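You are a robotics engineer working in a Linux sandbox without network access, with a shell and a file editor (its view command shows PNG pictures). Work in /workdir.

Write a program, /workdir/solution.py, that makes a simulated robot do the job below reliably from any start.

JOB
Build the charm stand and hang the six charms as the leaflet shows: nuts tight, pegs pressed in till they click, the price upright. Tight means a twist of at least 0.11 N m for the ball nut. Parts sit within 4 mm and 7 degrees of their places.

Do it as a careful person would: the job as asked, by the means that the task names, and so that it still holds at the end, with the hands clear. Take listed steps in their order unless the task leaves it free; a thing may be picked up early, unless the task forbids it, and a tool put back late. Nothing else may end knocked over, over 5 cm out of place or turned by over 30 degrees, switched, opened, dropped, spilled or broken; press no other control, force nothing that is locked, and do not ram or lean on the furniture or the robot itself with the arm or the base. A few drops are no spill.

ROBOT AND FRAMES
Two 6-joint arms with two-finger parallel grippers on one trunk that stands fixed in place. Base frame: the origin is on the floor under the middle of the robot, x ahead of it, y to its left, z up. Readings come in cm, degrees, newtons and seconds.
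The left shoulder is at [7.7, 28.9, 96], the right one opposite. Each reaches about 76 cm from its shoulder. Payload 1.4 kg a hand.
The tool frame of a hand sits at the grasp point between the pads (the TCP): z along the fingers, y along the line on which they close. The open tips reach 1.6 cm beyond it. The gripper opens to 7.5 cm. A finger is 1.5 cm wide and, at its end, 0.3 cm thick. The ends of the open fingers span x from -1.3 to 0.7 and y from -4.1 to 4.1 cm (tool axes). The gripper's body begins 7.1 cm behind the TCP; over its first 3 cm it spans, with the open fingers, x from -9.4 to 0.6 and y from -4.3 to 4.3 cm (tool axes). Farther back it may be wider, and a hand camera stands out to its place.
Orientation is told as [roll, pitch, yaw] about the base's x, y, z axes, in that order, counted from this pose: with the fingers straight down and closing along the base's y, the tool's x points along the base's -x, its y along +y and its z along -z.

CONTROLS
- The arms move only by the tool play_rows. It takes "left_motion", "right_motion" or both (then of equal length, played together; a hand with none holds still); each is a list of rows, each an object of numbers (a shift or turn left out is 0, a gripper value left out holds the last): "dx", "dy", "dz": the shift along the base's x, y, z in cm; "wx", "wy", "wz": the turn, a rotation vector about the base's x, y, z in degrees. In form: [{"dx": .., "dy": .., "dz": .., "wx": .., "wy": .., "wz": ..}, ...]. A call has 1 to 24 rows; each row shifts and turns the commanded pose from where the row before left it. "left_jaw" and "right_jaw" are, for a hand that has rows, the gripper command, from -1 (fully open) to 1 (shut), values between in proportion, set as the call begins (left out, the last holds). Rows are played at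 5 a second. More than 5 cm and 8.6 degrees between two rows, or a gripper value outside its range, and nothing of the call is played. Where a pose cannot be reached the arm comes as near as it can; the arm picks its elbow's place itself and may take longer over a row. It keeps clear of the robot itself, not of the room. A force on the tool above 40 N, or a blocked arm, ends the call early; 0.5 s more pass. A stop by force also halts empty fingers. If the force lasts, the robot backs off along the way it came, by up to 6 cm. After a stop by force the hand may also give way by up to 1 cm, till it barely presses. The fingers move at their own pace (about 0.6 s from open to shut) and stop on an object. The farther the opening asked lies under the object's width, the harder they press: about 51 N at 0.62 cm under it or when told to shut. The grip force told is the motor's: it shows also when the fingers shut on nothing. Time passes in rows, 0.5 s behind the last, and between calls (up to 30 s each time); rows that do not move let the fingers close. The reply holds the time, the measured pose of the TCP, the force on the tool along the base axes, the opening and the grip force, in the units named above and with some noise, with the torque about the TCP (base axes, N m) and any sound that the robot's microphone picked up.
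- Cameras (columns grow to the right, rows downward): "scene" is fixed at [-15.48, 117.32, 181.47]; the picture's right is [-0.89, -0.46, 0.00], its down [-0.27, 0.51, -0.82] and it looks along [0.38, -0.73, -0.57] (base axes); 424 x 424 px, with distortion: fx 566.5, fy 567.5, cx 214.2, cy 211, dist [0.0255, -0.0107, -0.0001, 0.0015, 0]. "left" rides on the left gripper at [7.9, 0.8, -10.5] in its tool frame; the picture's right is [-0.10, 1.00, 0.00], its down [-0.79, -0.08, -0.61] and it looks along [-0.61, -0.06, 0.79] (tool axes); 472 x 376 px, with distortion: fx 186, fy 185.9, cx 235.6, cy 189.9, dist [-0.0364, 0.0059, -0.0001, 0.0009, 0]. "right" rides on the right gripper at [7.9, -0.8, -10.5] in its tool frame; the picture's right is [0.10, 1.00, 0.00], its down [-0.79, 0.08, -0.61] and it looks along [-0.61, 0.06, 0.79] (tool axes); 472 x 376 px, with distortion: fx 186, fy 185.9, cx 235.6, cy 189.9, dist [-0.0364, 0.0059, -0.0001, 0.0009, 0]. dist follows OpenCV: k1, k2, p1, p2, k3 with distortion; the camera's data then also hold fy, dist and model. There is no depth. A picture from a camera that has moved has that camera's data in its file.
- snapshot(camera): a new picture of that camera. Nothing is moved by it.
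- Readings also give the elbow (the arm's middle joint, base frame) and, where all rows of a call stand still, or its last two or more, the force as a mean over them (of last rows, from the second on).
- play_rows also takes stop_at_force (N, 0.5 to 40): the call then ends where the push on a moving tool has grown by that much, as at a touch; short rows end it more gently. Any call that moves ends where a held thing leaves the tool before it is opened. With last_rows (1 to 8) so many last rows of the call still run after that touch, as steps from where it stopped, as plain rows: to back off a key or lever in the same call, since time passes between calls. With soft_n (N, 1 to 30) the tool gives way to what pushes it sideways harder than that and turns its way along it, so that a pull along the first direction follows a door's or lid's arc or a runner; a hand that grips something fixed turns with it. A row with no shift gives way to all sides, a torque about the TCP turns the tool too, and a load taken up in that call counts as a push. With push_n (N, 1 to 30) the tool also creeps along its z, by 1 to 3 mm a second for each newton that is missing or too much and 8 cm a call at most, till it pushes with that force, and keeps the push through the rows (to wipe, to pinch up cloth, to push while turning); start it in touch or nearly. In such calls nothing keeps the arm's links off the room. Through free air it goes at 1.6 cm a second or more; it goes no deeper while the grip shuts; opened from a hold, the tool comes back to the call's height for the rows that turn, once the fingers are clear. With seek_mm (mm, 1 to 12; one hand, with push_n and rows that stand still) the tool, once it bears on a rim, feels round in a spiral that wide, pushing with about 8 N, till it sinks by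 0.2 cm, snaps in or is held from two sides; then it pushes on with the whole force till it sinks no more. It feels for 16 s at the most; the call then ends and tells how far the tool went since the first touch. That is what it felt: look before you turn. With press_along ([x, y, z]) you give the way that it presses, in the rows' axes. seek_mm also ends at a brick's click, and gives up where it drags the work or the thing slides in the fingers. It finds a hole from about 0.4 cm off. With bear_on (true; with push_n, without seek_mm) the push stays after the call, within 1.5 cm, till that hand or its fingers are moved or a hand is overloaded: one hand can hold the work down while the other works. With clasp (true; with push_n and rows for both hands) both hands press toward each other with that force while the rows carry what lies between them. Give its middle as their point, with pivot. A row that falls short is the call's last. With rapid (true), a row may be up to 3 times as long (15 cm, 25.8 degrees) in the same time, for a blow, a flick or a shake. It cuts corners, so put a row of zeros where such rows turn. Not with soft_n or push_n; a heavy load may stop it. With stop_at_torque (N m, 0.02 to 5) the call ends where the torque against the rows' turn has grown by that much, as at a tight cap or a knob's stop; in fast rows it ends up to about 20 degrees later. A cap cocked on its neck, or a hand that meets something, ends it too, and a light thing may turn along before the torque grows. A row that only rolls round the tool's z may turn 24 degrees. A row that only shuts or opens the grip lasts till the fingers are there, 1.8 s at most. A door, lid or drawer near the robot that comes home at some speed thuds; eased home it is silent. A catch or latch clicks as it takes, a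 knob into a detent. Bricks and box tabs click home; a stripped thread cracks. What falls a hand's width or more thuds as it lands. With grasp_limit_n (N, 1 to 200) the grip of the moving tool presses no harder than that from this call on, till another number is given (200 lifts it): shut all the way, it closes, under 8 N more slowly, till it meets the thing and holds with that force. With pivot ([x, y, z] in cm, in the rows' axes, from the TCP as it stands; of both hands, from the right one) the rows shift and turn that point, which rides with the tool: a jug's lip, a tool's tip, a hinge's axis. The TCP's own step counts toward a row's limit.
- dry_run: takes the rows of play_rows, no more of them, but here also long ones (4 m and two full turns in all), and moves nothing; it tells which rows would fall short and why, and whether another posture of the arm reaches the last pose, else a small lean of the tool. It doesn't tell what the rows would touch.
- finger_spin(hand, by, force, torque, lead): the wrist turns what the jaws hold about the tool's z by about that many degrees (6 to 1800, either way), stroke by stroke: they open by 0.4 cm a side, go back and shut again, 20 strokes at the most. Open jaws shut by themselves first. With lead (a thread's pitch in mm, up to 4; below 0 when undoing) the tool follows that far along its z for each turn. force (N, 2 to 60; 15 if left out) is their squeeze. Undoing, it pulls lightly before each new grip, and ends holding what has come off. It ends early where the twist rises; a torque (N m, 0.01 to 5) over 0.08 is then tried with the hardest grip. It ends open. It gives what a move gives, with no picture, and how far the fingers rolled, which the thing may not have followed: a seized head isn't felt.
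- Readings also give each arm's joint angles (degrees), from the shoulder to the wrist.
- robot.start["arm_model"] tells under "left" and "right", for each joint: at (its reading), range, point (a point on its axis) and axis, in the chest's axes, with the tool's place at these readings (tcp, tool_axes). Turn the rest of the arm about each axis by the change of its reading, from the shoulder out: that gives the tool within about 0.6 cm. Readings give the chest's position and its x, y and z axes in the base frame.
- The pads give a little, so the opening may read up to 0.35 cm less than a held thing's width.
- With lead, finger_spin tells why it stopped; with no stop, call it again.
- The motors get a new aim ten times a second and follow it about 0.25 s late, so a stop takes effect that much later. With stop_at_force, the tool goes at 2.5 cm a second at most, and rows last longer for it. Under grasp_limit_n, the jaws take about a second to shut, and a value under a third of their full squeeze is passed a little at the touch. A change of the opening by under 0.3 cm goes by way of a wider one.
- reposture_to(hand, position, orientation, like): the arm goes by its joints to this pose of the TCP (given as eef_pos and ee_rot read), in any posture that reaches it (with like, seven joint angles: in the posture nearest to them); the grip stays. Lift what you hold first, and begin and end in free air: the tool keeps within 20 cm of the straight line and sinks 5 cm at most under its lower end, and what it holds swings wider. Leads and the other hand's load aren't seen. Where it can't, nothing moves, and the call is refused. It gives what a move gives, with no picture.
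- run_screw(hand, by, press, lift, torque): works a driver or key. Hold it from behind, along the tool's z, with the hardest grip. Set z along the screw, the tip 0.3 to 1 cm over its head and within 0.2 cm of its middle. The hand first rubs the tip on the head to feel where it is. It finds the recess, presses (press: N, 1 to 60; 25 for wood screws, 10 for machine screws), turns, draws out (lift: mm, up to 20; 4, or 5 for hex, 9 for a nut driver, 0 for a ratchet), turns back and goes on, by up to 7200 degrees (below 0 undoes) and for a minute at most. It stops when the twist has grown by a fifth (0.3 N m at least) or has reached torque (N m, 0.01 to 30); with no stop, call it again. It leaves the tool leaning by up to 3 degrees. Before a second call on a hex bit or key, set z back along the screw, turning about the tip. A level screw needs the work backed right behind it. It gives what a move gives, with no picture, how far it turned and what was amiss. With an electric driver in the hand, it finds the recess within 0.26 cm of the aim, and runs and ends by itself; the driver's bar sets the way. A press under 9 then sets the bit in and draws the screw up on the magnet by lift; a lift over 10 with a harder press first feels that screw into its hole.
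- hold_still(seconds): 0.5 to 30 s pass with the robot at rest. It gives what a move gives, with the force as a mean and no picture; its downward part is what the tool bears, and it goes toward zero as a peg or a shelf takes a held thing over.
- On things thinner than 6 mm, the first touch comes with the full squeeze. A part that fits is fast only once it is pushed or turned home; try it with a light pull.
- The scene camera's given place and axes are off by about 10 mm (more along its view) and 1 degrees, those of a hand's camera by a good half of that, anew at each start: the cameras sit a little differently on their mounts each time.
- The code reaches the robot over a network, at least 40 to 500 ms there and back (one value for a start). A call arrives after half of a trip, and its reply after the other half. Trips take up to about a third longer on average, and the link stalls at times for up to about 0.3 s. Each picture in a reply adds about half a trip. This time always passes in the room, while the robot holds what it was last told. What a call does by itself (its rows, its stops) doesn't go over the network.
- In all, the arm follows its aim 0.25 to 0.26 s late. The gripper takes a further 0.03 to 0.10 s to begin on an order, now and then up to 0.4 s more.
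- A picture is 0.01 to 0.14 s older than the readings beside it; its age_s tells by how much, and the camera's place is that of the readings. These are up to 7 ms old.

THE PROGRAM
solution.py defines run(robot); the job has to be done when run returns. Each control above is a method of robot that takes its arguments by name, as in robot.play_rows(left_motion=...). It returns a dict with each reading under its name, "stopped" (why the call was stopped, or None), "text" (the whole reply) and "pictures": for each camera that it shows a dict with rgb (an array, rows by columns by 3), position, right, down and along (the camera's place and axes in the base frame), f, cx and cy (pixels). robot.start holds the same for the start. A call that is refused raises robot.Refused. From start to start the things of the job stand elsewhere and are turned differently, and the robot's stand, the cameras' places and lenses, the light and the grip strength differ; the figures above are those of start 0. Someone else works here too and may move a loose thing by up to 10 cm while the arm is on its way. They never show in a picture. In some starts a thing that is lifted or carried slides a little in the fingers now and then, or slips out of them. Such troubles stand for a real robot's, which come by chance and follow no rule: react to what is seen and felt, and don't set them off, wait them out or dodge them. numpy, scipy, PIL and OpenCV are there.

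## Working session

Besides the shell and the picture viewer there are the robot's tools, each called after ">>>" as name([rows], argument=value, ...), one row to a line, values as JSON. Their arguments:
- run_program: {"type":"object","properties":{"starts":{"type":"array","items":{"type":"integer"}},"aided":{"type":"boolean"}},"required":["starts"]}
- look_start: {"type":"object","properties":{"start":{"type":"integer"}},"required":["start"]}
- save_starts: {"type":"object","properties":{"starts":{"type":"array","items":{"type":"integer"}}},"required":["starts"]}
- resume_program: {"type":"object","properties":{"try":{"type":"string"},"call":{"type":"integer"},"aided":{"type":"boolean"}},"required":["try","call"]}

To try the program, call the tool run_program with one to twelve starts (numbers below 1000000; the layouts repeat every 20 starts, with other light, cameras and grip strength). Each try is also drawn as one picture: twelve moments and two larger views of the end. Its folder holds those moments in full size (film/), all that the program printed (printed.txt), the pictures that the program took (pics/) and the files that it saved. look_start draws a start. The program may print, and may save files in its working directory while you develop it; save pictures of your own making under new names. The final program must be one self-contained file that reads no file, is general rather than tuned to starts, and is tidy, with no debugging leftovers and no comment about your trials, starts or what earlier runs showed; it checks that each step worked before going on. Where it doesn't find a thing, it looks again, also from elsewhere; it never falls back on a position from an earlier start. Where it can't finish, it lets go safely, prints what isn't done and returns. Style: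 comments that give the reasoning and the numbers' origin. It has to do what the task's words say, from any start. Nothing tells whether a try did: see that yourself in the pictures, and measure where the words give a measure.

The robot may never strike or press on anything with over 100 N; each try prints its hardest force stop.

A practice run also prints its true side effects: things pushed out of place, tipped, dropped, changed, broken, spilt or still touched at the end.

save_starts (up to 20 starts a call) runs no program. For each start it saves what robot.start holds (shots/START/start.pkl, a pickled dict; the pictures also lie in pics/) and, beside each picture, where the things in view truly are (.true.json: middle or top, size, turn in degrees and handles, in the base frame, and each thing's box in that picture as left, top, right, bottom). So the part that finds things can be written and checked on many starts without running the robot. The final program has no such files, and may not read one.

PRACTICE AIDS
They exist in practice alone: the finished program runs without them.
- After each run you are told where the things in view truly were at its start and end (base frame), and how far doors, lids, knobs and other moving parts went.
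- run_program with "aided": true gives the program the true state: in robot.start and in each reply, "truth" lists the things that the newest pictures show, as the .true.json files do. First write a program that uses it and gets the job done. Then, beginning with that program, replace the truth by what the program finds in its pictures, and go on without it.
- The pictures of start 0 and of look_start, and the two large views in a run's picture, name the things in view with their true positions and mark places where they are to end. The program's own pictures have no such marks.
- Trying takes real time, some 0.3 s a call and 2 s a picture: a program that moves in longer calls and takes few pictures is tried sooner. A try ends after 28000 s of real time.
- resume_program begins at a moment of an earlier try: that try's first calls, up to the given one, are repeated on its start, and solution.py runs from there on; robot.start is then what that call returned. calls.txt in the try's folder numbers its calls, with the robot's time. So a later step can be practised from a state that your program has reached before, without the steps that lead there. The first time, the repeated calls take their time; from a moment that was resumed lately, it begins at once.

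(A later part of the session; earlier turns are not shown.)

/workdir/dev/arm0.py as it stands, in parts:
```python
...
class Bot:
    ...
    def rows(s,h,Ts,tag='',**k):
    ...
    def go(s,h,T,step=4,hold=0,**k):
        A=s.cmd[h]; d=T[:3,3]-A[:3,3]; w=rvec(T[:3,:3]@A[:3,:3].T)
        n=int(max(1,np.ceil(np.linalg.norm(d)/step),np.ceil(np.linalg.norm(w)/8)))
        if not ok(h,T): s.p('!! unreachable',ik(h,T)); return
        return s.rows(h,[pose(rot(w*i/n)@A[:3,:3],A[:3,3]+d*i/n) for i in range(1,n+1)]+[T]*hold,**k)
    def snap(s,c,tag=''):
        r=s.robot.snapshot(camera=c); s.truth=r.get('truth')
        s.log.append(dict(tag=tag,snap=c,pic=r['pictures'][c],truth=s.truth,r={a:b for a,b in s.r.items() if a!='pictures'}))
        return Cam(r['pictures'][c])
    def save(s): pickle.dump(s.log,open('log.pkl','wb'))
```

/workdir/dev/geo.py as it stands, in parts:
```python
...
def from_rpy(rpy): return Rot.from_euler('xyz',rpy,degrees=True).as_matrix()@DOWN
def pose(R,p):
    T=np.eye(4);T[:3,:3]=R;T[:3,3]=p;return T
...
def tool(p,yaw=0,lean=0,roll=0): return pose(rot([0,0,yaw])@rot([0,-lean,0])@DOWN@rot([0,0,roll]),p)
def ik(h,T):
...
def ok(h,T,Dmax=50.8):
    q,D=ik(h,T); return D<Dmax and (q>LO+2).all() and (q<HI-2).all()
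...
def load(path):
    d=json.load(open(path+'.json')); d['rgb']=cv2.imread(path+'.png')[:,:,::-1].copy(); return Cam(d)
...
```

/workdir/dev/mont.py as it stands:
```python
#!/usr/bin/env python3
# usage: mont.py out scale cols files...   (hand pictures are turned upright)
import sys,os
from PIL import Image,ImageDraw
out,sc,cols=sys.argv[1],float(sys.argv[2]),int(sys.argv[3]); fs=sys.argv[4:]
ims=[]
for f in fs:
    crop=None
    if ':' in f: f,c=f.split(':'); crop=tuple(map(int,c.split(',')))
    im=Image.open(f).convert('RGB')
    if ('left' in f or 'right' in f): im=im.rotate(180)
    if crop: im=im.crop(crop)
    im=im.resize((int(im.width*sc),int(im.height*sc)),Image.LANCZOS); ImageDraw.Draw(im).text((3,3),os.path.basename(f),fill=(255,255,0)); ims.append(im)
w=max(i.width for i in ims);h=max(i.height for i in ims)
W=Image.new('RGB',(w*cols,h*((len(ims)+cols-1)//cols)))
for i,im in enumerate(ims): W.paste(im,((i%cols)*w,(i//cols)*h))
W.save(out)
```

>>> run_program(starts=[0,3])

```text
start 0: the program ran to its end; ended at 96 s after 125 calls; force stops 0; side effects: none; picture: runs/007_start0/film.png
truly, at the start (base frame, cm): stand plinth middle [65.1, -6.6, 74.9], turned -89.0 degrees; stand post middle [66.0, 23.4, 83.5], turned -89.0 degrees; stand post middle [66.1, 16.4, 83.5], turned -89.0 degrees; peg rail middle [41.6, 6.8, 75.2], turned -91.0 degrees; star charm middle [58.1, -34.5, 77.8], turned -95.0 degrees; flower charm middle [49.7, -28.1, 77.9], turned -95.0 degrees; cloud charm middle [67.1, -35.3, 77.5], turned -95.0 degrees; butterfly charm middle [58.6, -29.0, 77.8], turned -95.0 degrees; tree charm middle [49.2, -33.7, 77.8], turned -95.0 degrees; house charm middle [67.6, -29.8, 77.8], turned -95.0 degrees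; header sign middle [57.6, 19.7, 77.9], turned -89.0 degrees; price board middle [49.6, 19.5, 77.7], turned -89.0 degrees; ball nut middle [39.8, 27.7, 75.2], turned 30.0 degrees; ball nut middle [54.6, 29.6, 75.2], turned 90.0 degrees; charm peg middle [49.6, 3.5, 75.8], turned -97.0 degrees; charm peg middle [49.1, -0.5, 75.8], turned -97.0 degrees
truly, at the end (base frame, cm): stand plinth middle [65.1, -6.6, 74.9], turned -89.0 degrees; stand post middle [66.0, 23.4, 83.5], turned -89.0 degrees; stand post middle [66.1, 16.4, 83.5], turned -89.0 degrees; peg rail middle [41.6, 6.8, 75.2], turned -91.0 degrees; star charm middle [58.1, -34.5, 77.8], turned -95.0 degrees; flower charm middle [49.7, -28.1, 77.9], turned -95.0 degrees; cloud charm middle [67.1, -35.3, 77.5], turned -95.0 degrees; butterfly charm middle [58.6, -29.0, 77.8], turned -95.0 degrees; tree charm middle [49.2, -33.7, 77.8], turned -95.0 degrees; house charm middle [67.6, -29.8, 77.8], turned -95.0 degrees; header sign middle [57.6, 19.7, 77.9], turned -89.0 degrees; price board middle [49.6, 19.5, 77.7], turned -89.0 degrees; ball nut middle [39.8, 27.7, 75.2], turned 30.0 degrees; ball nut middle [54.6, 29.6, 75.2], turned 90.0 degrees; charm peg middle [49.6, 3.5, 75.8], turned -97.0 degrees; charm peg middle [49.1, -0.5, 75.8], turned -97.0 degrees

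start 3: the program ran to its end; ended at 83 s after 125 calls; force stops 0; side effects: none; picture: runs/007_start3/film.png
truly, at the start (base frame, cm): stand plinth middle [63.4, 1.4, 74.9], turned -81.0 degrees; stand post middle [66.6, 33.5, 83.5], turned -83.0 degrees; stand post middle [67.4, 26.5, 83.5], turned -83.0 degrees; peg rail middle [40.7, -12.8, 75.2], turned -90.0 degrees; star charm middle [58.3, -32.2, 77.8], turned -67.0 degrees; flower charm middle [47.8, -30.7, 77.9], turned -67.0 degrees; cloud charm middle [66.5, -28.7, 77.5], turned -67.0 degrees; butterfly charm middle [56.1, -27.1, 77.8], turned -67.0 degrees; tree charm middle [50.0, -35.8, 77.8], turned -67.0 degrees; house charm middle [64.3, -23.5, 77.8], turned -67.0 degrees; header sign middle [58.5, 29.0, 77.9], turned -83.0 degrees; price board middle [50.6, 28.0, 77.7], turned -83.0 degrees; ball nut middle [47.9, 16.5, 75.2], turned -100.0 degrees; ball nut middle [41.5, 27.2, 75.2], turned -30.0 degrees; charm peg middle [47.6, 4.8, 75.8], turned -88.0 degrees; charm peg middle [47.7, 0.7, 75.8], turned -88.0 degrees
truly, at the end (base frame, cm): stand plinth middle [63.4, 1.4, 74.9], turned -81.0 degrees; stand post middle [66.6, 33.5, 83.5], turned -83.0 degrees; stand post middle [67.4, 26.5, 83.5], turned -83.0 degrees; peg rail middle [40.7, -12.8, 75.2], turned -90.0 degrees; star charm middle [58.3, -32.2, 77.8], turned -67.0 degrees; flower charm middle [47.8, -30.7, 77.9], turned -67.0 degrees; cloud charm middle [66.5, -28.7, 77.5], turned -67.0 degrees; butterfly charm middle [56.1, -27.1, 77.8], turned -67.0 degrees; tree charm middle [50.0, -35.8, 77.8], turned -67.0 degrees; house charm middle [64.3, -23.5, 77.8], turned -67.0 degrees; header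 sign middle [58.5, 29.0, 77.9], turned -83.0 degrees; price board middle [50.6, 28.0, 77.7], turned -83.0 degrees; ball nut middle [47.9, 16.5, 75.2], turned -100.0 degrees; ball nut middle [41.5, 27.2, 75.2], turned -30.0 degrees; charm peg middle [47.6, 4.8, 75.8], turned -88.0 degrees; charm peg middle [47.7, 0.7, 75.8], turned -88.0 degrees
```

```bash
cd /workdir; cat > /tmp/a.py <<'E'
import sys; sys.path.insert(0,'/workdir/dev')
from geo import *
for s in (0,3):
  L=pickle.load(open(f'/workdir/runs/007_start{s}/log.pkl','rb'))
  q0=ik('right',L[1]['cmd'])[0]; print(q0)
  for e in L[1:(52 if s==0 else 42)]:
    if 'snap' in e: continue
    r=e['r'];M=pose(from_rpy(r['right_ee_rot']),r['right_eef_pos']);q=ik('right',M)[0]
    print(e['tag'],'q',q-q0,'lag',ik('right',e['cmd'])[0]-q,r['right_contact_force'],r['right_moment'] if s==0 else '')
  print(np.delete(r['right_joint angles'],2)-q)
E
python3 /tmp/a.py
```

```text
[21.82 31.16 84.74 24.7  97.56  9.1 ]
 q [ 0.24 -0.98  1.31  1.8  -0.68  0.62] lag [-0.24  0.98 -1.31 -1.8   0.68 -0.62] [-2.5, -1.1, -0.1] [0.01, 0.03, 0.0]
hold q [ 0.24 -0.95  1.28  0.61 -0.5   0.31] lag [-0.24  0.95 -1.28 -0.61  0.5  -0.31] [-2.1, -0.8, 0.4] [0.0, 0.03, 0.03]
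hold q [ 0.23 -0.94  1.24  0.64 -0.51  0.3 ] lag [-0.23  0.94 -1.24 -0.64  0.51 -0.3 ] [-2.6, -1.3, 0.1] [-0.02, -0.02, 0.03]
hold q [ 0.22 -0.9   1.16  0.68 -0.51  0.3 ] lag [-0.22  0.9  -1.16 -0.68  0.51 -0.3 ] [-3.0, -1.9, -0.3] [0.02, 0.04, 0.04]
ramp0.5 q [ 0.44 -0.85  1.07  0.68 -0.13  0.38] lag [ 0.06  1.35 -1.57 -0.18  0.63  0.12] [-2.4, -2.0, 0.2] [0.01, 0.05, 0.05]
ramp1.0 q [ 0.57 -0.41  0.53  0.54  0.23  0.37] lag [ 0.43  1.41 -1.53  0.46  0.77  0.63] [-2.5, -1.0, -0.5] [0.04, 0.01, -0.01]
ramp1.5 q [1.21 0.05 0.03 0.58 0.86 0.63] lag [ 0.29  1.45 -1.53  0.92  0.64  0.87] [-3.3, 0.0, -0.3] [-0.02, -0.03, 0.05]
ramp2.0 q [ 1.65  0.38 -0.41  0.9   1.39  1.47] lag [ 0.35  1.62 -1.59  1.1   0.61  0.53] [-2.1, -1.8, -0.5] [-0.04, 0.01, -0.01]
ramp2.5 q [ 2.21  1.21 -1.41  1.55  1.77  1.74] lag [ 0.29  1.29 -1.09  0.95  0.73  0.76] [-1.3, -1.0, 0.1] [-0.02, -0.05, 0.04]
ramp3.0 q [ 2.7   1.44 -1.57  1.99  2.24  2.52] lag [ 0.3   1.56 -1.43  1.01  0.76  0.48] [-2.8, -1.0, -0.6] [0.02, -0.04, 0.02]
ramp3.5 q [ 3.2   2.22 -2.33  2.42  2.81  2.9 ] lag [ 0.3   1.28 -1.17  1.08  0.69  0.6 ] [-2.3, -2.5, -1.1] [0.03, -0.04, 0.02]
ramp4.0 q [ 3.69  2.26 -2.35  2.71  3.26  3.34] lag [ 0.31  1.74 -1.65  1.29  0.74  0.66] [-2.6, -0.9, -0.3] [0.02, -0.02, 0.02]
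ramp3.5 q [ 3.62  2.58 -2.7   3.02  3.55  3.57] lag [-0.12  0.92 -0.8   0.48 -0.05 -0.07] [-2.1, -1.2, 0.3] [-0.02, 0.02, 0.02]
ramp3.0 q [ 3.47  2.54 -2.67  3.03  3.52  3.53] lag [-0.47  0.46 -0.33 -0.03 -0.52 -0.53] [-1.5, 0.6, -0.9] [-0.01, -0.02, 0.0]
ramp2.5 q [ 2.94  2.48 -2.63  3.    3.34  3.03] lag [-0.44  0.02  0.13 -0.5  -0.84 -0.53] [0.6, 0.5, -0.4] [-0.01, 0.04, -0.01]
ramp2.0 q [ 2.34  2.47 -2.65  2.97  2.69  2.7 ] lag [-0.34 -0.47  0.65 -0.97 -0.69 -0.7 ] [1.0, -0.3, 0.5] [0.02, -0.02, -0.05]
ramp1.5 q [ 1.99  2.5  -2.71  2.84  2.44  2.31] lag [-0.49 -1.    1.21 -1.34 -0.94 -0.81] [1.6, 1.3, -0.1] [0.01, 0.02, -0.02]
ramp1.0 q [ 1.59  2.44 -1.61  1.9   1.96  1.62] lag [-0.59 -1.44  0.61 -0.9  -0.96 -0.62] [2.5, 0.9, -0.3] [0.01, 0.03, 0.02]
ramp0.5 q [ 0.77  2.22 -1.26  1.28  1.05  1.05] lag [-0.27 -1.72  0.76 -0.78 -0.55 -0.55] [3.4, 0.9, 0.0] [0.0, 0.06, 0.0]
ramp0.0 q [ 0.48  1.89 -1.05  1.05  0.83  0.78] lag [-0.48 -1.89  1.05 -1.05 -0.83 -0.78] [3.8, 1.2, -0.5] [0.02, 0.03, -0.05]
ramp-0.5 q [-0.04  1.39 -0.47  0.59  0.47  0.32] lag [-0.46 -1.89  0.97 -1.09 -0.97 -0.82] [2.7, 0.9, 0.2] [-0.04, 0.03, -0.04]
ramp-1.0 q [-0.62  0.59  0.54 -0.26 -0.33 -0.37] lag [-0.38 -1.59  0.46 -0.74 -0.67 -0.63] [2.3, 1.2, -0.5] [-0.01, 0.03, 0.0]
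ramp-1.5 q [-1.09  0.31  0.77 -0.67 -0.67 -0.79] lag [-0.41 -1.81  0.73 -0.83 -0.83 -0.71] [1.9, 1.8, 0.0] [0.02, 0.02, -0.02]
ramp-2.0 q [-1.59 -0.18  1.   -0.68 -1.09 -1.13] lag [-0.41 -1.82  1.   -1.32 -0.91 -0.87] [1.8, 1.7, 0.2] [-0.02, 0.04, -0.06]
ramp-2.5 q [-2.29 -1.09  2.08 -1.79 -2.12 -1.99] lag [-0.21 -1.41  0.42 -0.71 -0.38 -0.51] [3.0, 1.0, 0.1] [-0.03, 0.08, -0.02]
ramp-3.0 q [-2.36 -1.26  2.08 -1.82 -2.03 -2.29] lag [-0.64 -1.74  0.92 -1.18 -0.97 -0.71] [3.0, 0.6, 0.8] [-0.02, 0.06, -0.03]
ramp-3.5 q [-3.24 -2.05  3.01 -2.55 -2.86 -2.79] lag [-0.26 -1.45  0.49 -0.95 -0.64 -0.71] [1.9, 0.4, 0.4] [0.02, 0.01, -0.03]
ramp-4.0 q [-3.5  -2.51  3.28 -3.09 -3.08 -3.2 ] lag [-0.5  -1.49  0.72 -0.91 -0.92 -0.8 ] [2.8, 1.3, -0.1] [-0.04, 0.04, -0.05]
ramp-3.5 q [-3.42 -2.63  3.34 -3.12 -3.08 -3.22] lag [-0.08 -0.87  0.16 -0.38 -0.42 -0.28] [1.8, -0.3, -0.3] [-0.02, -0.01, -0.02]
ramp-3.0 q [-3.13 -2.55  3.25 -3.1  -2.92 -3.16] lag [ 0.13 -0.45 -0.25  0.1  -0.08  0.16] [-0.3, -0.2, -0.6] [0.0, 0.01, 0.05]
ramp-2.5 q [-2.88 -2.54  3.29 -3.15 -2.93 -3.05] lag [ 0.38  0.04 -0.79  0.65  0.43  0.55] [0.9, -0.9, 0.8] [-0.03, 0.0, 0.03]
ramp-2.0 q [-2.39 -2.52  3.31 -3.17 -2.73 -2.61] lag [ 0.39  0.52 -1.31  1.17  0.73  0.61] [-1.0, -0.6, -1.0] [-0.01, -0.01, -0.02]
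ramp-1.5 q [-2.03 -2.52  3.27 -3.02 -2.54 -2.26] lag [ 0.53  1.02 -1.77  1.52  1.04  0.76] [-1.5, -0.4, -0.8] [0.01, -0.01, 0.06]
ramp-1.0 q [-1.21 -2.43  2.4  -2.33 -1.57 -1.66] lag [ 0.21  1.43 -1.4   1.33  0.57  0.66] [-2.2, -1.2, 0.0] [-0.04, -0.04, 0.04]
ramp-0.5 q [-0.88 -1.7   1.7  -1.61 -1.24 -1.32] lag [ 0.38  1.2  -1.2   1.11  0.74  0.82] [-3.0, -0.8, -1.2] [0.01, -0.04, 0.01]
ramp0.0 q [-0.44 -1.2   1.23 -1.05 -0.67 -0.62] lag [ 0.44  1.2  -1.23  1.05  0.67  0.62] [-4.0, -1.1, -0.2] [0.01, -0.03, 0.01]
ramp0.5 q [ 0.1  -1.06  1.21 -0.91 -0.28 -0.1 ] lag [ 0.4   1.56 -1.71  1.41  0.78  0.6 ] [-1.7, -1.8, -0.2] [0.02, -0.02, 0.03]
ramp1.0 q [ 0.68 -0.34  0.42 -0.12  0.39  0.21] lag [ 0.32  1.34 -1.42  1.12  0.61  0.79] [-3.1, -2.1, -1.3] [0.03, 0.0, 0.05]
ramp1.5 q [ 1.02  0.12 -0.15  0.33  0.61  0.83] lag [ 0.48  1.38 -1.35  1.17  0.89  0.67] [-2.8, -2.1, 0.5] [0.02, -0.04, 0.05]
ramp2.0 q [ 1.66  0.67 -0.61  0.96  1.11  1.19] lag [ 0.34  1.33 -1.39  1.04  0.89  0.81] [-3.4, -1.2, -1.3] [0.0, -0.06, 0.03]
fine2.1 q [ 1.76  0.71 -0.71  1.05  1.34  1.35] lag [ 0.34  1.39 -1.39  1.05  0.76  0.75] [-2.3, -1.3, -1.6] [0.0, 0.0, 0.06]
fine2.2 q [ 1.82  0.73 -0.74  1.2   1.47  1.8 ] lag [ 0.38  1.47 -1.46  1.    0.73  0.4 ] [-3.1, -0.5, -0.3] [-0.01, 0.0, 0.06]
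fine2.3 q [ 1.95  0.8  -0.96  1.49  1.65  2.09] lag [ 0.35  1.5  -1.34  0.81  0.65  0.21] [-2.5, -1.6, -0.4] [0.0, -0.01, 0.01]
fine2.4 q [ 2.08  0.91 -1.11  1.54  1.73  2.19] lag [ 0.32  1.49 -1.29  0.86  0.67  0.21] [-2.2, -0.8, -0.4] [0.03, -0.01, 0.05]
fine2.5 q [ 2.29  0.89 -1.01  1.43  2.05  2.19] lag [ 0.21  1.61 -1.49  1.07  0.45  0.31] [-1.7, -0.7, 0.4] [-0.04, 0.01, 0.03]
fine2.6 q [ 2.38  0.94 -1.05  1.45  2.2   2.26] lag [ 0.22  1.66 -1.55  1.15  0.4   0.34] [-3.1, -0.9, -1.0] [0.0, -0.05, 0.01]
fine2.7 q [ 2.47  0.96 -1.01  1.41  2.26  2.34] lag [ 0.23  1.74 -1.69  1.29  0.44  0.36] [-2.2, -1.4, -1.0] [0.06, 0.02, 0.01]
fine2.8 q [ 2.5   1.43 -1.55  1.89  2.26  2.5 ] lag [ 0.3   1.37 -1.25  0.91  0.54  0.3 ] [-2.3, -1.9, -0.6] [0.01, -0.03, 0.02]
fine2.9 q [ 2.62  1.46 -1.62  1.92  2.24  2.6 ] lag [ 0.28  1.44 -1.28  0.98  0.66  0.3 ] [-2.1, -1.0, 1.3] [0.02, -0.04, 0.04]
hold q [ 2.65  1.51 -1.71  1.98  2.25  2.62] lag [ 0.25  1.39 -1.19  0.92  0.65  0.28] [-3.1, -1.3, -0.7] [0.02, -0.02, 0.04]
hold q [ 2.68  1.47 -1.63  1.84  2.29  2.62] lag [ 0.22  1.43 -1.27  1.06  0.61  0.28] [-2.7, -0.5, 0.2] [0.0, 0.0, 0.02]
[ 0.01 -0.03 -0.01 -0.04 -0.05 -0.03]
[21.82 31.16 84.74 24.7  97.56  9.1 ]
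 q [ 0.41 -1.31  1.7   3.27 -0.66  1.6 ] lag [-0.41  1.31 -1.7  -3.27  0.66 -1.6 ] [-2.7, -1.4, -1.5] 
hold q [ 0.38 -1.19  1.28  1.03 -0.62  0.6 ] lag [-0.38  1.19 -1.28 -1.03  0.62 -0.6 ] [-2.2, -1.2, -0.5] 
hold q [ 0.37 -1.17  1.23  1.06 -0.62  0.59] lag [-0.37  1.17 -1.23 -1.06  0.62 -0.59] [-2.2, -1.8, -0.6] 
hold q [ 0.37 -1.16  1.19  1.09 -0.63  0.59] lag [-0.37  1.16 -1.19 -1.09  0.63 -0.59] [-2.9, -1.9, 0.5] 
ramp0.5 q [ 0.5  -0.81  0.68  1.21 -0.24  0.68] lag [ 0.    1.31 -1.18 -0.71  0.74 -0.18] [-2.5, -1.1, -0.5] 
ramp1.0 q [ 0.69 -0.25  0.36  1.04  0.15  0.68] lag [ 0.31  1.25 -1.36 -0.04  0.85  0.32] [-1.3, -1.0, -0.6] 
ramp1.5 q [ 1.1  -0.04  0.28  1.1   0.64  0.72] lag [ 0.4   1.54 -1.78  0.4   0.86  0.78] [-2.6, -0.7, -1.0] 
ramp2.0 q [ 1.62  0.58 -0.53  1.05  1.    1.32] lag [ 0.38  1.42 -1.47  0.95  1.    0.68] [-2.4, -1.9, -0.7] 
ramp2.5 q [ 2.08  1.1  -0.85  1.25  1.44  1.51] lag [ 0.42  1.4  -1.65  1.25  1.06  0.99] [-4.0, -1.5, -0.4] 
ramp3.0 q [ 2.44  1.66 -1.56  1.64  2.15  1.98] lag [ 0.56  1.34 -1.44  1.36  0.85  1.02] [-2.7, -1.5, 0.1] 
ramp3.5 q [ 2.89  2.26 -2.47  2.63  2.39  2.68] lag [ 0.61  1.24 -1.03  0.87  1.11  0.82] [-2.4, -1.2, -0.4] 
ramp4.0 q [ 3.5   2.58 -2.47  2.85  2.98  3.01] lag [ 0.5   1.42 -1.53  1.15  1.02  0.99] [-2.0, -2.5, -0.9] 
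ramp3.5 q [ 3.41  2.62 -2.7   3.04  2.99  3.02] lag [ 0.09  0.88 -0.8   0.46  0.51  0.48] [-2.2, -1.9, -1.0] 
ramp3.0 q [ 3.2   2.64 -2.69  3.02  2.98  3.01] lag [-0.2   0.36 -0.31 -0.02  0.02 -0.01] [-1.7, -0.9, 0.5] 
ramp2.5 q [ 2.81  2.59 -2.69  3.03  2.83  2.93] lag [-0.31 -0.09  0.19 -0.53 -0.33 -0.43] [-1.2, 0.2, 0.0] 
ramp2.0 q [ 2.34  2.54 -2.59  2.95  2.71  2.64] lag [-0.34 -0.54  0.59 -0.95 -0.71 -0.64] [0.5, 1.0, 0.0] 
ramp1.5 q [ 1.7   2.55 -2.55  2.87  2.09  2.36] lag [-0.2  -1.05  1.05 -1.37 -0.59 -0.86] [0.7, 1.0, 0.0] 
ramp1.0 q [ 1.24  2.5  -2.3   2.45  1.56  1.72] lag [-0.24 -1.5   1.3  -1.45 -0.56 -0.72] [1.9, 1.4, 0.5] 
ramp0.5 q [ 0.85  2.38 -1.47  1.78  1.25  1.34] lag [-0.35 -1.88  0.97 -1.28 -0.75 -0.84] [2.3, 1.4, 0.7] 
ramp0.0 q [ 0.34  2.11 -1.41  1.48  0.79  0.71] lag [-0.34 -2.11  1.41 -1.48 -0.79 -0.71] [2.7, 1.4, -0.5] 
ramp-0.5 q [-0.05  1.35 -0.45  0.82  0.52  0.34] lag [-0.45 -1.85  0.95 -1.32 -1.02 -0.84] [2.0, 1.4, 1.0] 
ramp-1.0 q [-0.6   0.83  0.14  0.13 -0.15 -0.32] lag [-0.4  -1.83  0.86 -1.13 -0.85 -0.68] [2.0, 1.1, 0.0] 
ramp-1.5 q [-1.05  0.49  0.18 -0.14 -0.56 -0.75] lag [-0.45 -1.99  1.32 -1.36 -0.94 -0.75] [2.8, 0.9, 0.1] 
ramp-2.0 q [-1.74 -0.11  0.85 -0.52 -1.29 -1.47] lag [-0.26 -1.89  1.15 -1.48 -0.71 -0.53] [3.2, 1.2, 0.5] 
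ramp-2.5 q [-2.08 -0.78  1.72 -1.26 -1.51 -1.63] lag [-0.42 -1.72  0.78 -1.24 -0.99 -0.87] [2.3, 1.9, 0.4] 
ramp-3.0 q [-2.79 -1.47  2.42 -2.   -2.51 -2.4 ] lag [-0.21 -1.53  0.58 -1.   -0.49 -0.6 ] [3.1, 0.7, 0.0] 
ramp-3.5 q [-3.22 -1.65  2.65 -2.39 -2.86 -2.76] lag [-0.28 -1.85  0.85 -1.11 -0.64 -0.74] [1.8, 0.5, 0.2] 
ramp-4.0 q [-3.77 -2.25  3.03 -2.73 -3.53 -3.29] lag [-0.23 -1.75  0.97 -1.27 -0.47 -0.71] [3.3, 0.2, 0.6] 
ramp-3.5 q [-3.56 -2.34  3.14 -2.86 -3.58 -3.37] lag [ 0.06 -1.16  0.36 -0.64  0.08 -0.13] [1.7, 1.0, 0.1] 
ramp-3.0 q [-3.38 -2.31  3.1  -2.83 -3.43 -3.31] lag [ 0.38 -0.69 -0.1  -0.17  0.43  0.31] [0.9, -0.3, -0.7] 
ramp-2.5 q [-3.05 -2.22  2.88 -2.61 -3.46 -3.21] lag [ 0.55 -0.28 -0.38  0.11  0.96  0.71] [-0.1, -0.4, -0.5] 
ramp-2.0 q [-2.37 -2.22  2.82 -2.58 -2.76 -3.  ] lag [ 0.37  0.22 -0.82  0.58  0.76  1.  ] [-1.4, -0.6, 0.0] 
ramp-1.5 q [-1.9  -2.18  2.66 -2.43 -2.39 -2.35] lag [ 0.4   0.68 -1.16  0.93  0.89  0.85] [-3.3, -1.7, -1.0] 
ramp-1.0 q [-1.48 -2.15  2.   -2.05 -1.97 -1.84] lag [ 0.48  1.15 -1.    1.05  0.97  0.84] [-2.6, -1.8, -1.4] 
ramp-0.5 q [-0.93 -1.81  1.9  -1.72 -1.38 -1.14] lag [ 0.43  1.31 -1.4   1.22  0.88  0.64] [-3.3, -1.5, -1.0] 
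ramp0.0 q [-0.35 -1.27  1.39 -1.25 -0.75 -0.86] lag [ 0.35  1.27 -1.39  1.25  0.75  0.86] [-1.9, -1.7, -0.8] 
ramp0.5 q [ 0.12 -0.68  0.61 -0.47 -0.2  -0.29] lag [ 0.38  1.18 -1.11  0.97  0.7   0.79] [-3.4, -1.0, -1.2] 
ramp1.0 q [ 0.6  -0.69  0.55 -0.25  0.09  0.1 ] lag [ 0.4   1.69 -1.55  1.25  0.91  0.9 ] [-1.8, -0.8, -0.4] 
ramp1.5 q [1.07 0.14 0.16 0.01 0.58 0.79] lag [ 0.43  1.36 -1.66  1.49  0.92  0.71] [-2.0, -1.8, -1.1] 
ramp2.0 q [ 1.6   0.64 -0.62  0.69  1.11  0.95] lag [ 0.4   1.36 -1.38  1.31  0.89  1.05] [-3.0, -1.3, -0.6] 
fine2.1 q [ 1.72  0.65 -0.62  0.82  1.31  1.36] lag [ 0.38  1.45 -1.48  1.28  0.79  0.74] [-2.4, -2.2, -0.5] 
[-0.03 -0.   -0.02  0.07 -0.07  0.03]
```

```bash
cd /workdir
cat > solution.py <<'E'
import sys; sys.path.insert(0,'/workdir/dev')
from arm0 import *
def run(robot):
    b=Bot(robot); rng=np.random.default_rng(int(abs(robot.start['left_eef_pos'][1])*100))
    b.go('left',tool([30,22,104],-10,25),hold=2)
    b.go('right',tool([30,-22,104],5,25),hold=2)
    b.snap('left','over'); b.snap('right','over')
    b.go('right',tool([27,-36,104],-35,25),hold=2); b.snap('right','over2')
    tr=robot.start['truth']; pl=np.array(tr[0]['centre'])
    for h,o,sg in(('right','left',-1),('left','right',1)):
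        b.go(o,tool([25,-sg*40,104],0,20))
        n=0
        for k in range(3000):
            p=np.array([rng.uniform(35,62),sg*rng.uniform(-12,35),rng.uniform(86,101)])
            if p[1]>pl[1]+10 and p[0]>42: p[2]=rng.uniform(99,102)
            if p[0]>pl[0]+2: continue
            d=pl-p; T=tool(p,rng.uniform(-50,50),rng.uniform(5,60),rng.uniform(-20,20))
            if not ok(h,T,50): continue
            c=T[:3,:3].T@(pl-p)-[7.9,0,-10.5]; c/=np.linalg.norm(c)
            if c@[-.35,0,.937]<.88: continue
            U=b.cmd[h].copy(); U[2,3]=max(U[2,3],100)
            if not ok(h,U,51.3) or not ok(h,pose(T[:3,:3],[p[0],p[1],100]),51): continue
            b.rows(h,[pose(U[:3,:3],b.cmd[h][:3,3]+(U[:3,3]-b.cmd[h][:3,3])*i/4) for i in (1,2,3,4)])
            b.go(h,pose(T[:3,:3],[p[0],p[1],100])); b.go(h,T,hold=2); b.snap(h,'cal'); n+=1
            if n==9: break
        b.go(h,pose(T[:3,:3],[p[0],p[1],100]))
    b.save()
E
```

```text
(no output)
```

>>> run_program(starts=[0,2,4,5,9,11,12,15], aided=true)

```text
start 0: the program ran to its end; ended at 106 s after 82 calls; force stops 0; side effects: none; picture: runs/008_start0/film.png
truly, at the start (base frame, cm): stand plinth middle [65.1, -6.6, 74.9], turned -89.0 degrees; stand post middle [66.0, 23.4, 83.5], turned -89.0 degrees; stand post middle [66.1, 16.4, 83.5], turned -89.0 degrees; peg rail middle [41.6, 6.8, 75.2], turned -91.0 degrees; star charm middle [58.1, -34.5, 77.8], turned -95.0 degrees; flower charm middle [49.7, -28.1, 77.9], turned -95.0 degrees; cloud charm middle [67.1, -35.3, 77.5], turned -95.0 degrees; butterfly charm middle [58.6, -29.0, 77.8], turned -95.0 degrees; tree charm middle [49.2, -33.7, 77.8], turned -95.0 degrees; house charm middle [67.6, -29.8,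 77.8], turned -95.0 degrees; header sign middle [57.6, 19.7, 77.9], turned -89.0 degrees; price board middle [49.6, 19.5, 77.7], turned -89.0 degrees; ball nut middle [39.8, 27.7, 75.2], turned 30.0 degrees; ball nut middle [54.6, 29.6, 75.2], turned 90.0 degrees; charm peg middle [49.6, 3.5, 75.8], turned -97.0 degrees; charm peg middle [49.1, -0.5, 75.8], turned -97.0 degrees
truly, at the end (base frame, cm): stand plinth middle [65.1, -6.6, 74.9], turned -89.0 degrees; stand post middle [66.0, 23.4, 83.5], turned -89.0 degrees; stand post middle [66.1, 16.4, 83.5], turned -89.0 degrees; peg rail middle [41.6, 6.8, 75.2], turned -91.0 degrees; star charm middle [58.1, -34.5, 77.8], turned -95.0 degrees; flower charm middle [49.7, -28.1, 77.9], turned -95.0 degrees; cloud charm middle [67.1, -35.3, 77.5], turned -95.0 degrees; butterfly charm middle [58.6, -29.0, 77.8], turned -95.0 degrees; tree charm middle [49.2, -33.7, 77.8], turned -95.0 degrees; house charm middle [67.6, -29.8, 77.8], turned -95.0 degrees; header sign middle [57.6, 19.7, 77.9], turned -89.0 degrees; price board middle [49.6, 19.5, 77.7], turned -89.0 degrees; ball nut middle [39.8, 27.7, 75.2], turned 30.0 degrees; ball nut middle [54.6, 29.6, 75.2], turned 90.0 degrees; charm peg middle [49.6, 3.5, 75.8], turned -97.0 degrees; charm peg middle [49.1, -0.5, 75.8], turned -97.0 degrees

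start 2: the program ran to its end; ended at 98 s after 82 calls; force stops 0; side effects: none; picture: runs/008_start2/film.png
truly, at the start (base frame, cm): stand plinth middle [59.2, -4.7, 74.9], turned -90.0 degrees; stand post middle [66.0, 27.4, 83.5], turned -90.0 degrees; stand post middle [66.0, 20.4, 83.5], turned -90.0 degrees; peg rail middle [37.0, -8.1, 75.2], turned -89.0 degrees; star charm middle [56.8, -34.4, 77.8], turned -90.0 degrees; flower charm middle [47.8, -28.8, 77.9], turned -90.0 degrees; cloud charm middle [65.8, -34.4, 77.5], turned -90.0 degrees; butterfly charm middle [56.8, -28.8, 77.8], turned -90.0 degrees; tree charm middle [47.8, -34.4, 77.8], turned -90.0 degrees; house charm middle [65.8, -28.8, 77.8], turned -90.0 degrees; header sign middle [57.5, 24.0, 77.9], turned -90.0 degrees; price board middle [49.5, 24.0, 77.7], turned -90.0 degrees; ball nut middle [39.2, 21.5, 75.2], turned -31.0 degrees; ball nut middle [39.4, 12.0, 75.2], turned -87.0 degrees; charm peg middle [48.5, 6.8, 75.8], turned -92.0 degrees; charm peg middle [48.3, 2.7, 75.8], turned -92.0 degrees
truly, at the end (base frame, cm): stand plinth middle [59.2, -4.7, 74.9], turned -90.0 degrees; stand post middle [66.0, 27.4, 83.5], turned -90.0 degrees; stand post middle [66.0, 20.4, 83.5], turned -90.0 degrees; peg rail middle [37.0, -8.1, 75.2], turned -89.0 degrees; star charm middle [56.8, -34.4, 77.8], turned -90.0 degrees; flower charm middle [47.8, -28.8, 77.9], turned -90.0 degrees; cloud charm middle [65.8, -34.4, 77.5], turned -90.0 degrees; butterfly charm middle [56.8, -28.8, 77.8], turned -90.0 degrees; tree charm middle [47.8, -34.4, 77.8], turned -90.0 degrees; house charm middle [65.8, -28.8, 77.8], turned -90.0 degrees; header sign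 middle [57.5, 24.0, 77.9], turned -90.0 degrees; price board middle [49.5, 24.0, 77.7], turned -90.0 degrees; ball nut middle [39.2, 21.5, 75.2], turned -31.0 degrees; ball nut middle [39.4, 12.0, 75.2], turned -87.0 degrees; charm peg middle [48.5, 6.8, 75.8], turned -92.0 degrees; charm peg middle [48.3, 2.7, 75.8], turned -92.0 degrees

start 4: the program ran to its end; ended at 117 s after 82 calls; force stops 0; side effects: none; picture: runs/008_start4/film.png
truly, at the start (base frame, cm): stand plinth middle [44.5, -39.0, 74.9], turned -142.0 degrees; stand post middle [65.8, -18.3, 83.5], turned -132.0 degrees; stand post middle [61.1, -23.5, 83.5], turned -132.0 degrees; peg rail middle [24.9, -23.3, 75.2], turned -134.0 degrees; star charm middle [22.1, -62.4, 77.8], turned -136.0 degrees; flower charm middle [20.0, -52.1, 77.9], turned -136.0 degrees; cloud charm middle [28.3, -69.0, 77.5], turned -136.0 degrees; butterfly charm middle [26.2, -58.6, 77.8], turned -136.0 degrees; tree charm middle [15.9, -55.9, 77.8], turned -136.0 degrees; house charm middle [32.4, -65.1, 77.8], turned -136.0 degrees; header sign middle [57.1, -15.3, 77.9], turned -132.0 degrees; price board middle [51.1, -9.9, 77.7], turned -132.0 degrees; ball nut middle [51.6, 2.4, 75.2], turned -8.0 degrees; ball nut middle [45.9, -21.4, 75.2], turned 79.0 degrees; charm peg middle [38.9, -17.8, 75.8], turned -129.0 degrees; charm peg middle [36.3, -20.9, 75.8], turned -129.0 degrees
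truly, at the end (base frame, cm): stand plinth middle [44.5, -39.0, 74.9], turned -142.0 degrees; stand post middle [65.8, -18.3, 83.5], turned -132.0 degrees; stand post middle [61.1, -23.5, 83.5], turned -132.0 degrees; peg rail middle [24.9, -23.3, 75.2], turned -134.0 degrees; star charm middle [22.1, -62.4, 77.8], turned -136.0 degrees; flower charm middle [20.0, -52.1, 77.9], turned -136.0 degrees; cloud charm middle [28.3, -69.0, 77.5], turned -136.0 degrees; butterfly charm middle [26.2, -58.6, 77.8], turned -136.0 degrees; tree charm middle [15.9, -55.9, 77.8], turned -136.0 degrees; house charm middle [32.4, -65.1, 77.8], turned -136.0 degrees; header sign middle [57.1, -15.3, 77.9], turned -132.0 degrees; price board middle [51.1, -9.9, 77.7], turned -132.0 degrees; ball nut middle [51.6, 2.4, 75.2], turned -8.0 degrees; ball nut middle [45.9, -21.4, 75.2], turned 79.0 degrees; charm peg middle [38.9, -17.8, 75.8], turned -129.0 degrees; charm peg middle [36.3, -20.9, 75.8], turned -129.0 degrees

start 5: the program ran to its end; ended at 106 s after 82 calls; force stops 0; side effects: none; picture: runs/008_start5/film.png
truly, at the start (base frame, cm): stand plinth middle [56.9, -11.1, 74.9], turned 98.0 degrees; stand post middle [61.2, 19.3, 83.5], turned -85.0 degrees; stand post middle [61.9, 12.3, 83.5], turned -85.0 degrees; peg rail middle [36.2, -15.5, 75.2], turned -93.0 degrees; star charm middle [55.7, -41.4, 77.8], turned -96.0 degrees; flower charm middle [47.3, -34.9, 77.9], turned -96.0 degrees; cloud charm middle [64.6, -42.3, 77.5], turned -96.0 degrees; butterfly charm middle [56.3, -35.8, 77.8], turned -96.0 degrees; tree charm middle [46.7, -40.5, 77.8], turned -96.0 degrees; house charm middle [65.2, -36.8, 77.8], turned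 -96.0 degrees; header sign middle [53.1, 15.0, 77.9], turned -85.0 degrees; price board middle [45.1, 14.2, 77.7], turned -85.0 degrees; ball nut middle [39.0, 23.3, 75.2], turned 83.0 degrees; ball nut middle [67.2, 29.1, 75.2], turned -115.0 degrees; charm peg middle [42.7, 3.4, 75.8], turned -84.0 degrees; charm peg middle [43.1, -0.6, 75.8], turned -84.0 degrees
truly, at the end (base frame, cm): stand plinth middle [56.9, -11.1, 74.9], turned 98.0 degrees; stand post middle [61.2, 19.3, 83.5], turned -85.0 degrees; stand post middle [61.9, 12.3, 83.5], turned -85.0 degrees; peg rail middle [36.2, -15.5, 75.2], turned -93.0 degrees; star charm middle [55.7, -41.4, 77.8], turned -96.0 degrees; flower charm middle [47.3, -34.9, 77.9], turned -96.0 degrees; cloud charm middle [64.6, -42.3, 77.5], turned -96.0 degrees; butterfly charm middle [56.3, -35.8, 77.8], turned -96.0 degrees; tree charm middle [46.7, -40.5, 77.8], turned -96.0 degrees; house charm middle [65.2, -36.8, 77.8], turned -96.0 degrees; header sign middle [53.1, 15.0, 77.9], turned -85.0 degrees; price board middle [45.1, 14.2, 77.7], turned -85.0 degrees; ball nut middle [39.0, 23.3, 75.2], turned 83.0 degrees; ball nut middle [67.2, 29.1, 75.2], turned -115.0 degrees; charm peg middle [42.7, 3.4, 75.8], turned -84.0 degrees; charm peg middle [43.1, -0.6, 75.8], turned -84.0 degrees

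start 9: the program ran to its end; ended at 122 s after 82 calls; force stops 0; side effects: none; picture: runs/008_start9/film.png
truly, at the start (base frame, cm): stand plinth middle [61.2, 3.1, 74.9], turned -91.0 degrees; stand post middle [59.8, 33.7, 83.5], turned -90.0 degrees; stand post middle [59.8, 26.7, 83.5], turned -90.0 degrees; peg rail middle [36.8, -4.2, 75.2], turned -91.0 degrees; star charm middle [52.3, -30.3, 77.8], turned -90.0 degrees; flower charm middle [43.2, -24.8, 77.9], turned -90.0 degrees; cloud charm middle [61.3, -30.2, 77.5], turned -90.0 degrees; butterfly charm middle [52.2, -24.7, 77.8], turned -90.0 degrees; tree charm middle [43.3, -30.4, 77.8], turned -90.0 degrees; house charm middle [61.2, -24.6, 77.8], turned -90.0 degrees; header sign middle [51.3, 30.2, 77.9], turned -90.0 degrees; price board middle [43.3, 30.2, 77.7], turned -90.0 degrees; ball nut middle [51.1, 17.3, 75.2], turned 106.0 degrees; ball nut middle [33.4, 35.7, 75.2], turned -54.0 degrees; charm peg middle [44.8, 3.6, 75.8], turned -72.0 degrees; charm peg middle [46.1, -0.3, 75.8], turned -72.0 degrees
truly, at the end (base frame, cm): stand plinth middle [61.2, 3.1, 74.9], turned -91.0 degrees; stand post middle [59.8, 33.7, 83.5], turned -90.0 degrees; stand post middle [59.8, 26.7, 83.5], turned -90.0 degrees; peg rail middle [36.8, -4.2, 75.2], turned -91.0 degrees; star charm middle [52.3, -30.3, 77.8], turned -90.0 degrees; flower charm middle [43.2, -24.8, 77.9], turned -90.0 degrees; cloud charm middle [61.3, -30.2, 77.5], turned -90.0 degrees; butterfly charm middle [52.2, -24.7, 77.8], turned -90.0 degrees; tree charm middle [43.3, -30.4, 77.8], turned -90.0 degrees; house charm middle [61.2, -24.6, 77.8], turned -90.0 degrees; header sign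 middle [51.3, 30.2, 77.9], turned -90.0 degrees; price board middle [43.3, 30.2, 77.7], turned -90.0 degrees; ball nut middle [51.1, 17.3, 75.2], turned 106.0 degrees; ball nut middle [33.4, 35.7, 75.2], turned -54.0 degrees; charm peg middle [44.8, 3.6, 75.8], turned -72.0 degrees; charm peg middle [46.1, -0.3, 75.8], turned -72.0 degrees

start 11: the program ran to its end; ended at 118 s after 82 calls; force stops 0; side effects: none; picture: runs/008_start11/film.png
truly, at the start (base frame, cm): stand plinth middle [62.8, -3.5, 74.9], turned -85.0 degrees; stand post middle [75.2, 29.7, 83.5], turned -91.0 degrees; stand post middle [75.1, 22.7, 83.5], turned -91.0 degrees; peg rail middle [38.1, -12.5, 75.2], turned -88.0 degrees; star charm middle [57.8, -32.3, 77.8], turned -97.0 degrees; flower charm middle [49.5, -25.7, 77.9], turned -97.0 degrees; cloud charm middle [66.7, -33.4, 77.5], turned -97.0 degrees; butterfly charm middle [58.5, -26.8, 77.8], turned -97.0 degrees; tree charm middle [48.9, -31.2, 77.8], turned -97.0 degrees; house charm middle [67.4, -27.8, 77.8], turned -97.0 degrees; header sign middle [66.7, 26.3, 77.9], turned -91.0 degrees; price board middle [58.7, 26.5, 77.7], turned -91.0 degrees; ball nut middle [45.3, 25.1, 75.2], turned -63.0 degrees; ball nut middle [36.7, 14.9, 75.2], turned 125.0 degrees; charm peg middle [51.8, 14.1, 75.8], turned -101.0 degrees; charm peg middle [51.0, 10.1, 75.8], turned -101.0 degrees
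truly, at the end (base frame, cm): stand plinth middle [62.8, -3.5, 74.9], turned -85.0 degrees; stand post middle [75.2, 29.7, 83.5], turned -91.0 degrees; stand post middle [75.1, 22.7, 83.5], turned -91.0 degrees; peg rail middle [38.1, -12.5, 75.2], turned -88.0 degrees; star charm middle [57.8, -32.3, 77.8], turned -97.0 degrees; flower charm middle [49.5, -25.7, 77.9], turned -97.0 degrees; cloud charm middle [66.7, -33.4, 77.5], turned -97.0 degrees; butterfly charm middle [58.5, -26.8, 77.8], turned -97.0 degrees; tree charm middle [48.9, -31.2, 77.8], turned -97.0 degrees; house charm middle [67.4, -27.8, 77.8], turned -97.0 degrees; header sign middle [66.7, 26.3, 77.9], turned -91.0 degrees; price board middle [58.7, 26.5, 77.7], turned -91.0 degrees; ball nut middle [45.3, 25.1, 75.2], turned -63.0 degrees; ball nut middle [36.7, 14.9, 75.2], turned 125.0 degrees; charm peg middle [51.8, 14.1, 75.8], turned -101.0 degrees; charm peg middle [51.0, 10.1, 75.8], turned -101.0 degrees

start 12: the program ran to its end; ended at 92 s after 82 calls; force stops 0; side effects: none; picture: runs/008_start12/film.png
truly, at the start (base frame, cm): stand plinth middle [62.1, -0.5, 74.9], turned -93.0 degrees; stand post middle [68.0, 28.1, 83.5], turned -92.0 degrees; stand post middle [67.7, 21.1, 83.5], turned -92.0 degrees; peg rail middle [41.4, 6.5, 75.2], turned -84.0 degrees; star charm middle [55.3, -29.5, 77.8], turned -83.0 degrees; flower charm middle [45.7, -25.0, 77.9], turned -83.0 degrees; cloud charm middle [64.2, -28.4, 77.5], turned -83.0 degrees; butterfly charm middle [54.6, -23.9, 77.8], turned -83.0 degrees; tree charm middle [46.4, -30.6, 77.8], turned -83.0 degrees; house charm middle [63.6, -22.8, 77.8], turned -83.0 degrees; header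 sign middle [59.4, 25.0, 77.9], turned -92.0 degrees; price board middle [51.4, 25.3, 77.7], turned -92.0 degrees; ball nut middle [41.8, 26.5, 75.2], turned 35.0 degrees; ball nut middle [42.2, 35.1, 75.2], turned -27.0 degrees; charm peg middle [50.1, 6.3, 75.8], turned -90.0 degrees; charm peg middle [50.1, 2.3, 75.8], turned -90.0 degrees
truly, at the end (base frame, cm): stand plinth middle [62.1, -0.5, 74.9], turned -93.0 degrees; stand post middle [68.0, 28.1, 83.5], turned -92.0 degrees; stand post middle [67.7, 21.1, 83.5], turned -92.0 degrees; peg rail middle [41.4, 6.5, 75.2], turned -84.0 degrees; star charm middle [55.3, -29.5, 77.8], turned -83.0 degrees; flower charm middle [45.7, -25.0, 77.9], turned -83.0 degrees; cloud charm middle [64.2, -28.4, 77.5], turned -83.0 degrees; butterfly charm middle [54.6, -23.9, 77.8], turned -83.0 degrees; tree charm middle [46.4, -30.6, 77.8], turned -83.0 degrees; house charm middle [63.6, -22.8, 77.8], turned -83.0 degrees; header sign middle [59.4, 25.0, 77.9], turned -92.0 degrees; price board middle [51.4, 25.3, 77.7], turned -92.0 degrees; ball nut middle [41.8, 26.5, 75.2], turned 35.0 degrees; ball nut middle [42.2, 35.1, 75.2], turned -27.0 degrees; charm peg middle [50.1, 6.3, 75.8], turned -90.0 degrees; charm peg middle [50.1, 2.3, 75.8], turned -90.0 degrees

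start 15: the program ran to its end; ended at 99 s after 82 calls; force stops 0; side effects: none; picture: runs/008_start15/film.png
truly, at the start (base frame, cm): stand plinth middle [66.0, -15.3, 74.9], turned -86.0 degrees; stand post middle [68.0, 14.8, 83.5], turned -84.0 degrees; stand post middle [68.7, 7.9, 83.5], turned -84.0 degrees; peg rail middle [38.2, -6.2, 75.2], turned -86.0 degrees; star charm middle [52.2, -46.8, 77.8], turned -77.0 degrees; flower charm middle [42.2, -43.3, 77.9], turned -77.0 degrees; cloud charm middle [61.0, -44.8, 77.5], turned -77.0 degrees; butterfly charm middle [51.0, -41.3, 77.8], turned -77.0 degrees; tree charm middle [43.4, -48.7, 77.8], turned -77.0 degrees; house charm middle [59.8, -39.4, 77.8], turned -77.0 degrees; header sign middle [59.9, 10.5, 77.9], turned -84.0 degrees; price board middle [51.9, 9.7, 77.7], turned -84.0 degrees; ball nut middle [46.3, -1.2, 75.2], turned 146.0 degrees; ball nut middle [44.0, 17.6, 75.2], turned -100.0 degrees; charm peg middle [54.8, -9.0, 75.8], turned -98.0 degrees; charm peg middle [54.2, -13.0, 75.8], turned -98.0 degrees
truly, at the end (base frame, cm): stand plinth middle [66.0, -15.3, 74.9], turned -86.0 degrees; stand post middle [68.0, 14.8, 83.5], turned -84.0 degrees; stand post middle [68.7, 7.9, 83.5], turned -84.0 degrees; peg rail middle [38.2, -6.2, 75.2], turned -86.0 degrees; star charm middle [52.2, -46.8, 77.8], turned -77.0 degrees; flower charm middle [42.2, -43.3, 77.9], turned -77.0 degrees; cloud charm middle [61.0, -44.8, 77.5], turned -77.0 degrees; butterfly charm middle [51.0, -41.3, 77.8], turned -77.0 degrees; tree charm middle [43.4, -48.7, 77.8], turned -77.0 degrees; house charm middle [59.8, -39.4, 77.8], turned -77.0 degrees; header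 sign middle [59.9, 10.5, 77.9], turned -84.0 degrees; price board middle [51.9, 9.7, 77.7], turned -84.0 degrees; ball nut middle [46.3, -1.2, 75.2], turned 146.0 degrees; ball nut middle [44.0, 17.6, 75.2], turned -100.0 degrees; charm peg middle [54.8, -9.0, 75.8], turned -98.0 degrees; charm peg middle [54.2, -13.0, 75.8], turned -98.0 degrees
```

```bash
cd /workdir; ls -la --time-style=full-iso runs/008*/log.pkl runs/008*/solution.py | cut -c34-; python3 dev/mont.py v/a.png 1 4 $(for s in 0 4 5 11; do ls runs/008_start$s/pics/*t.png | sed -n 3,6p; done | sed 's/$/:0,100,472,376/')
```

```text
 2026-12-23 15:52:37.843492633 +0000 runs/008_start0/log.pkl
 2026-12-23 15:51:02.109076663 +0000 runs/008_start0/solution.py
 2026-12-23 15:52:46.455492996 +0000 runs/008_start11/log.pkl
 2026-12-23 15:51:00.311009717 +0000 runs/008_start11/solution.py
 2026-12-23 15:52:57.231493450 +0000 runs/008_start12/log.pkl
 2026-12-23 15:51:23.665430811 +0000 runs/008_start12/solution.py
 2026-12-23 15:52:54.083493317 +0000 runs/008_start15/log.pkl
 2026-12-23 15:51:21.664478320 +0000 runs/008_start15/solution.py
 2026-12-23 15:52:59.383493541 +0000 runs/008_start2/log.pkl
 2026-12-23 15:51:25.553794092 +0000 runs/008_start2/solution.py
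 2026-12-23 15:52:45.835492970 +0000 runs/008_start4/log.pkl
 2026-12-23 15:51:02.739538384 +0000 runs/008_start4/solution.py
 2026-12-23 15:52:59.539493548 +0000 runs/008_start5/log.pkl
 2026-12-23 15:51:25.715917108 +0000 runs/008_start5/solution.py
 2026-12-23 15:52:54.775493347 +0000 runs/008_start9/log.pkl
 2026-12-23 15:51:02.675454038 +0000 runs/008_start9/solution.py
```

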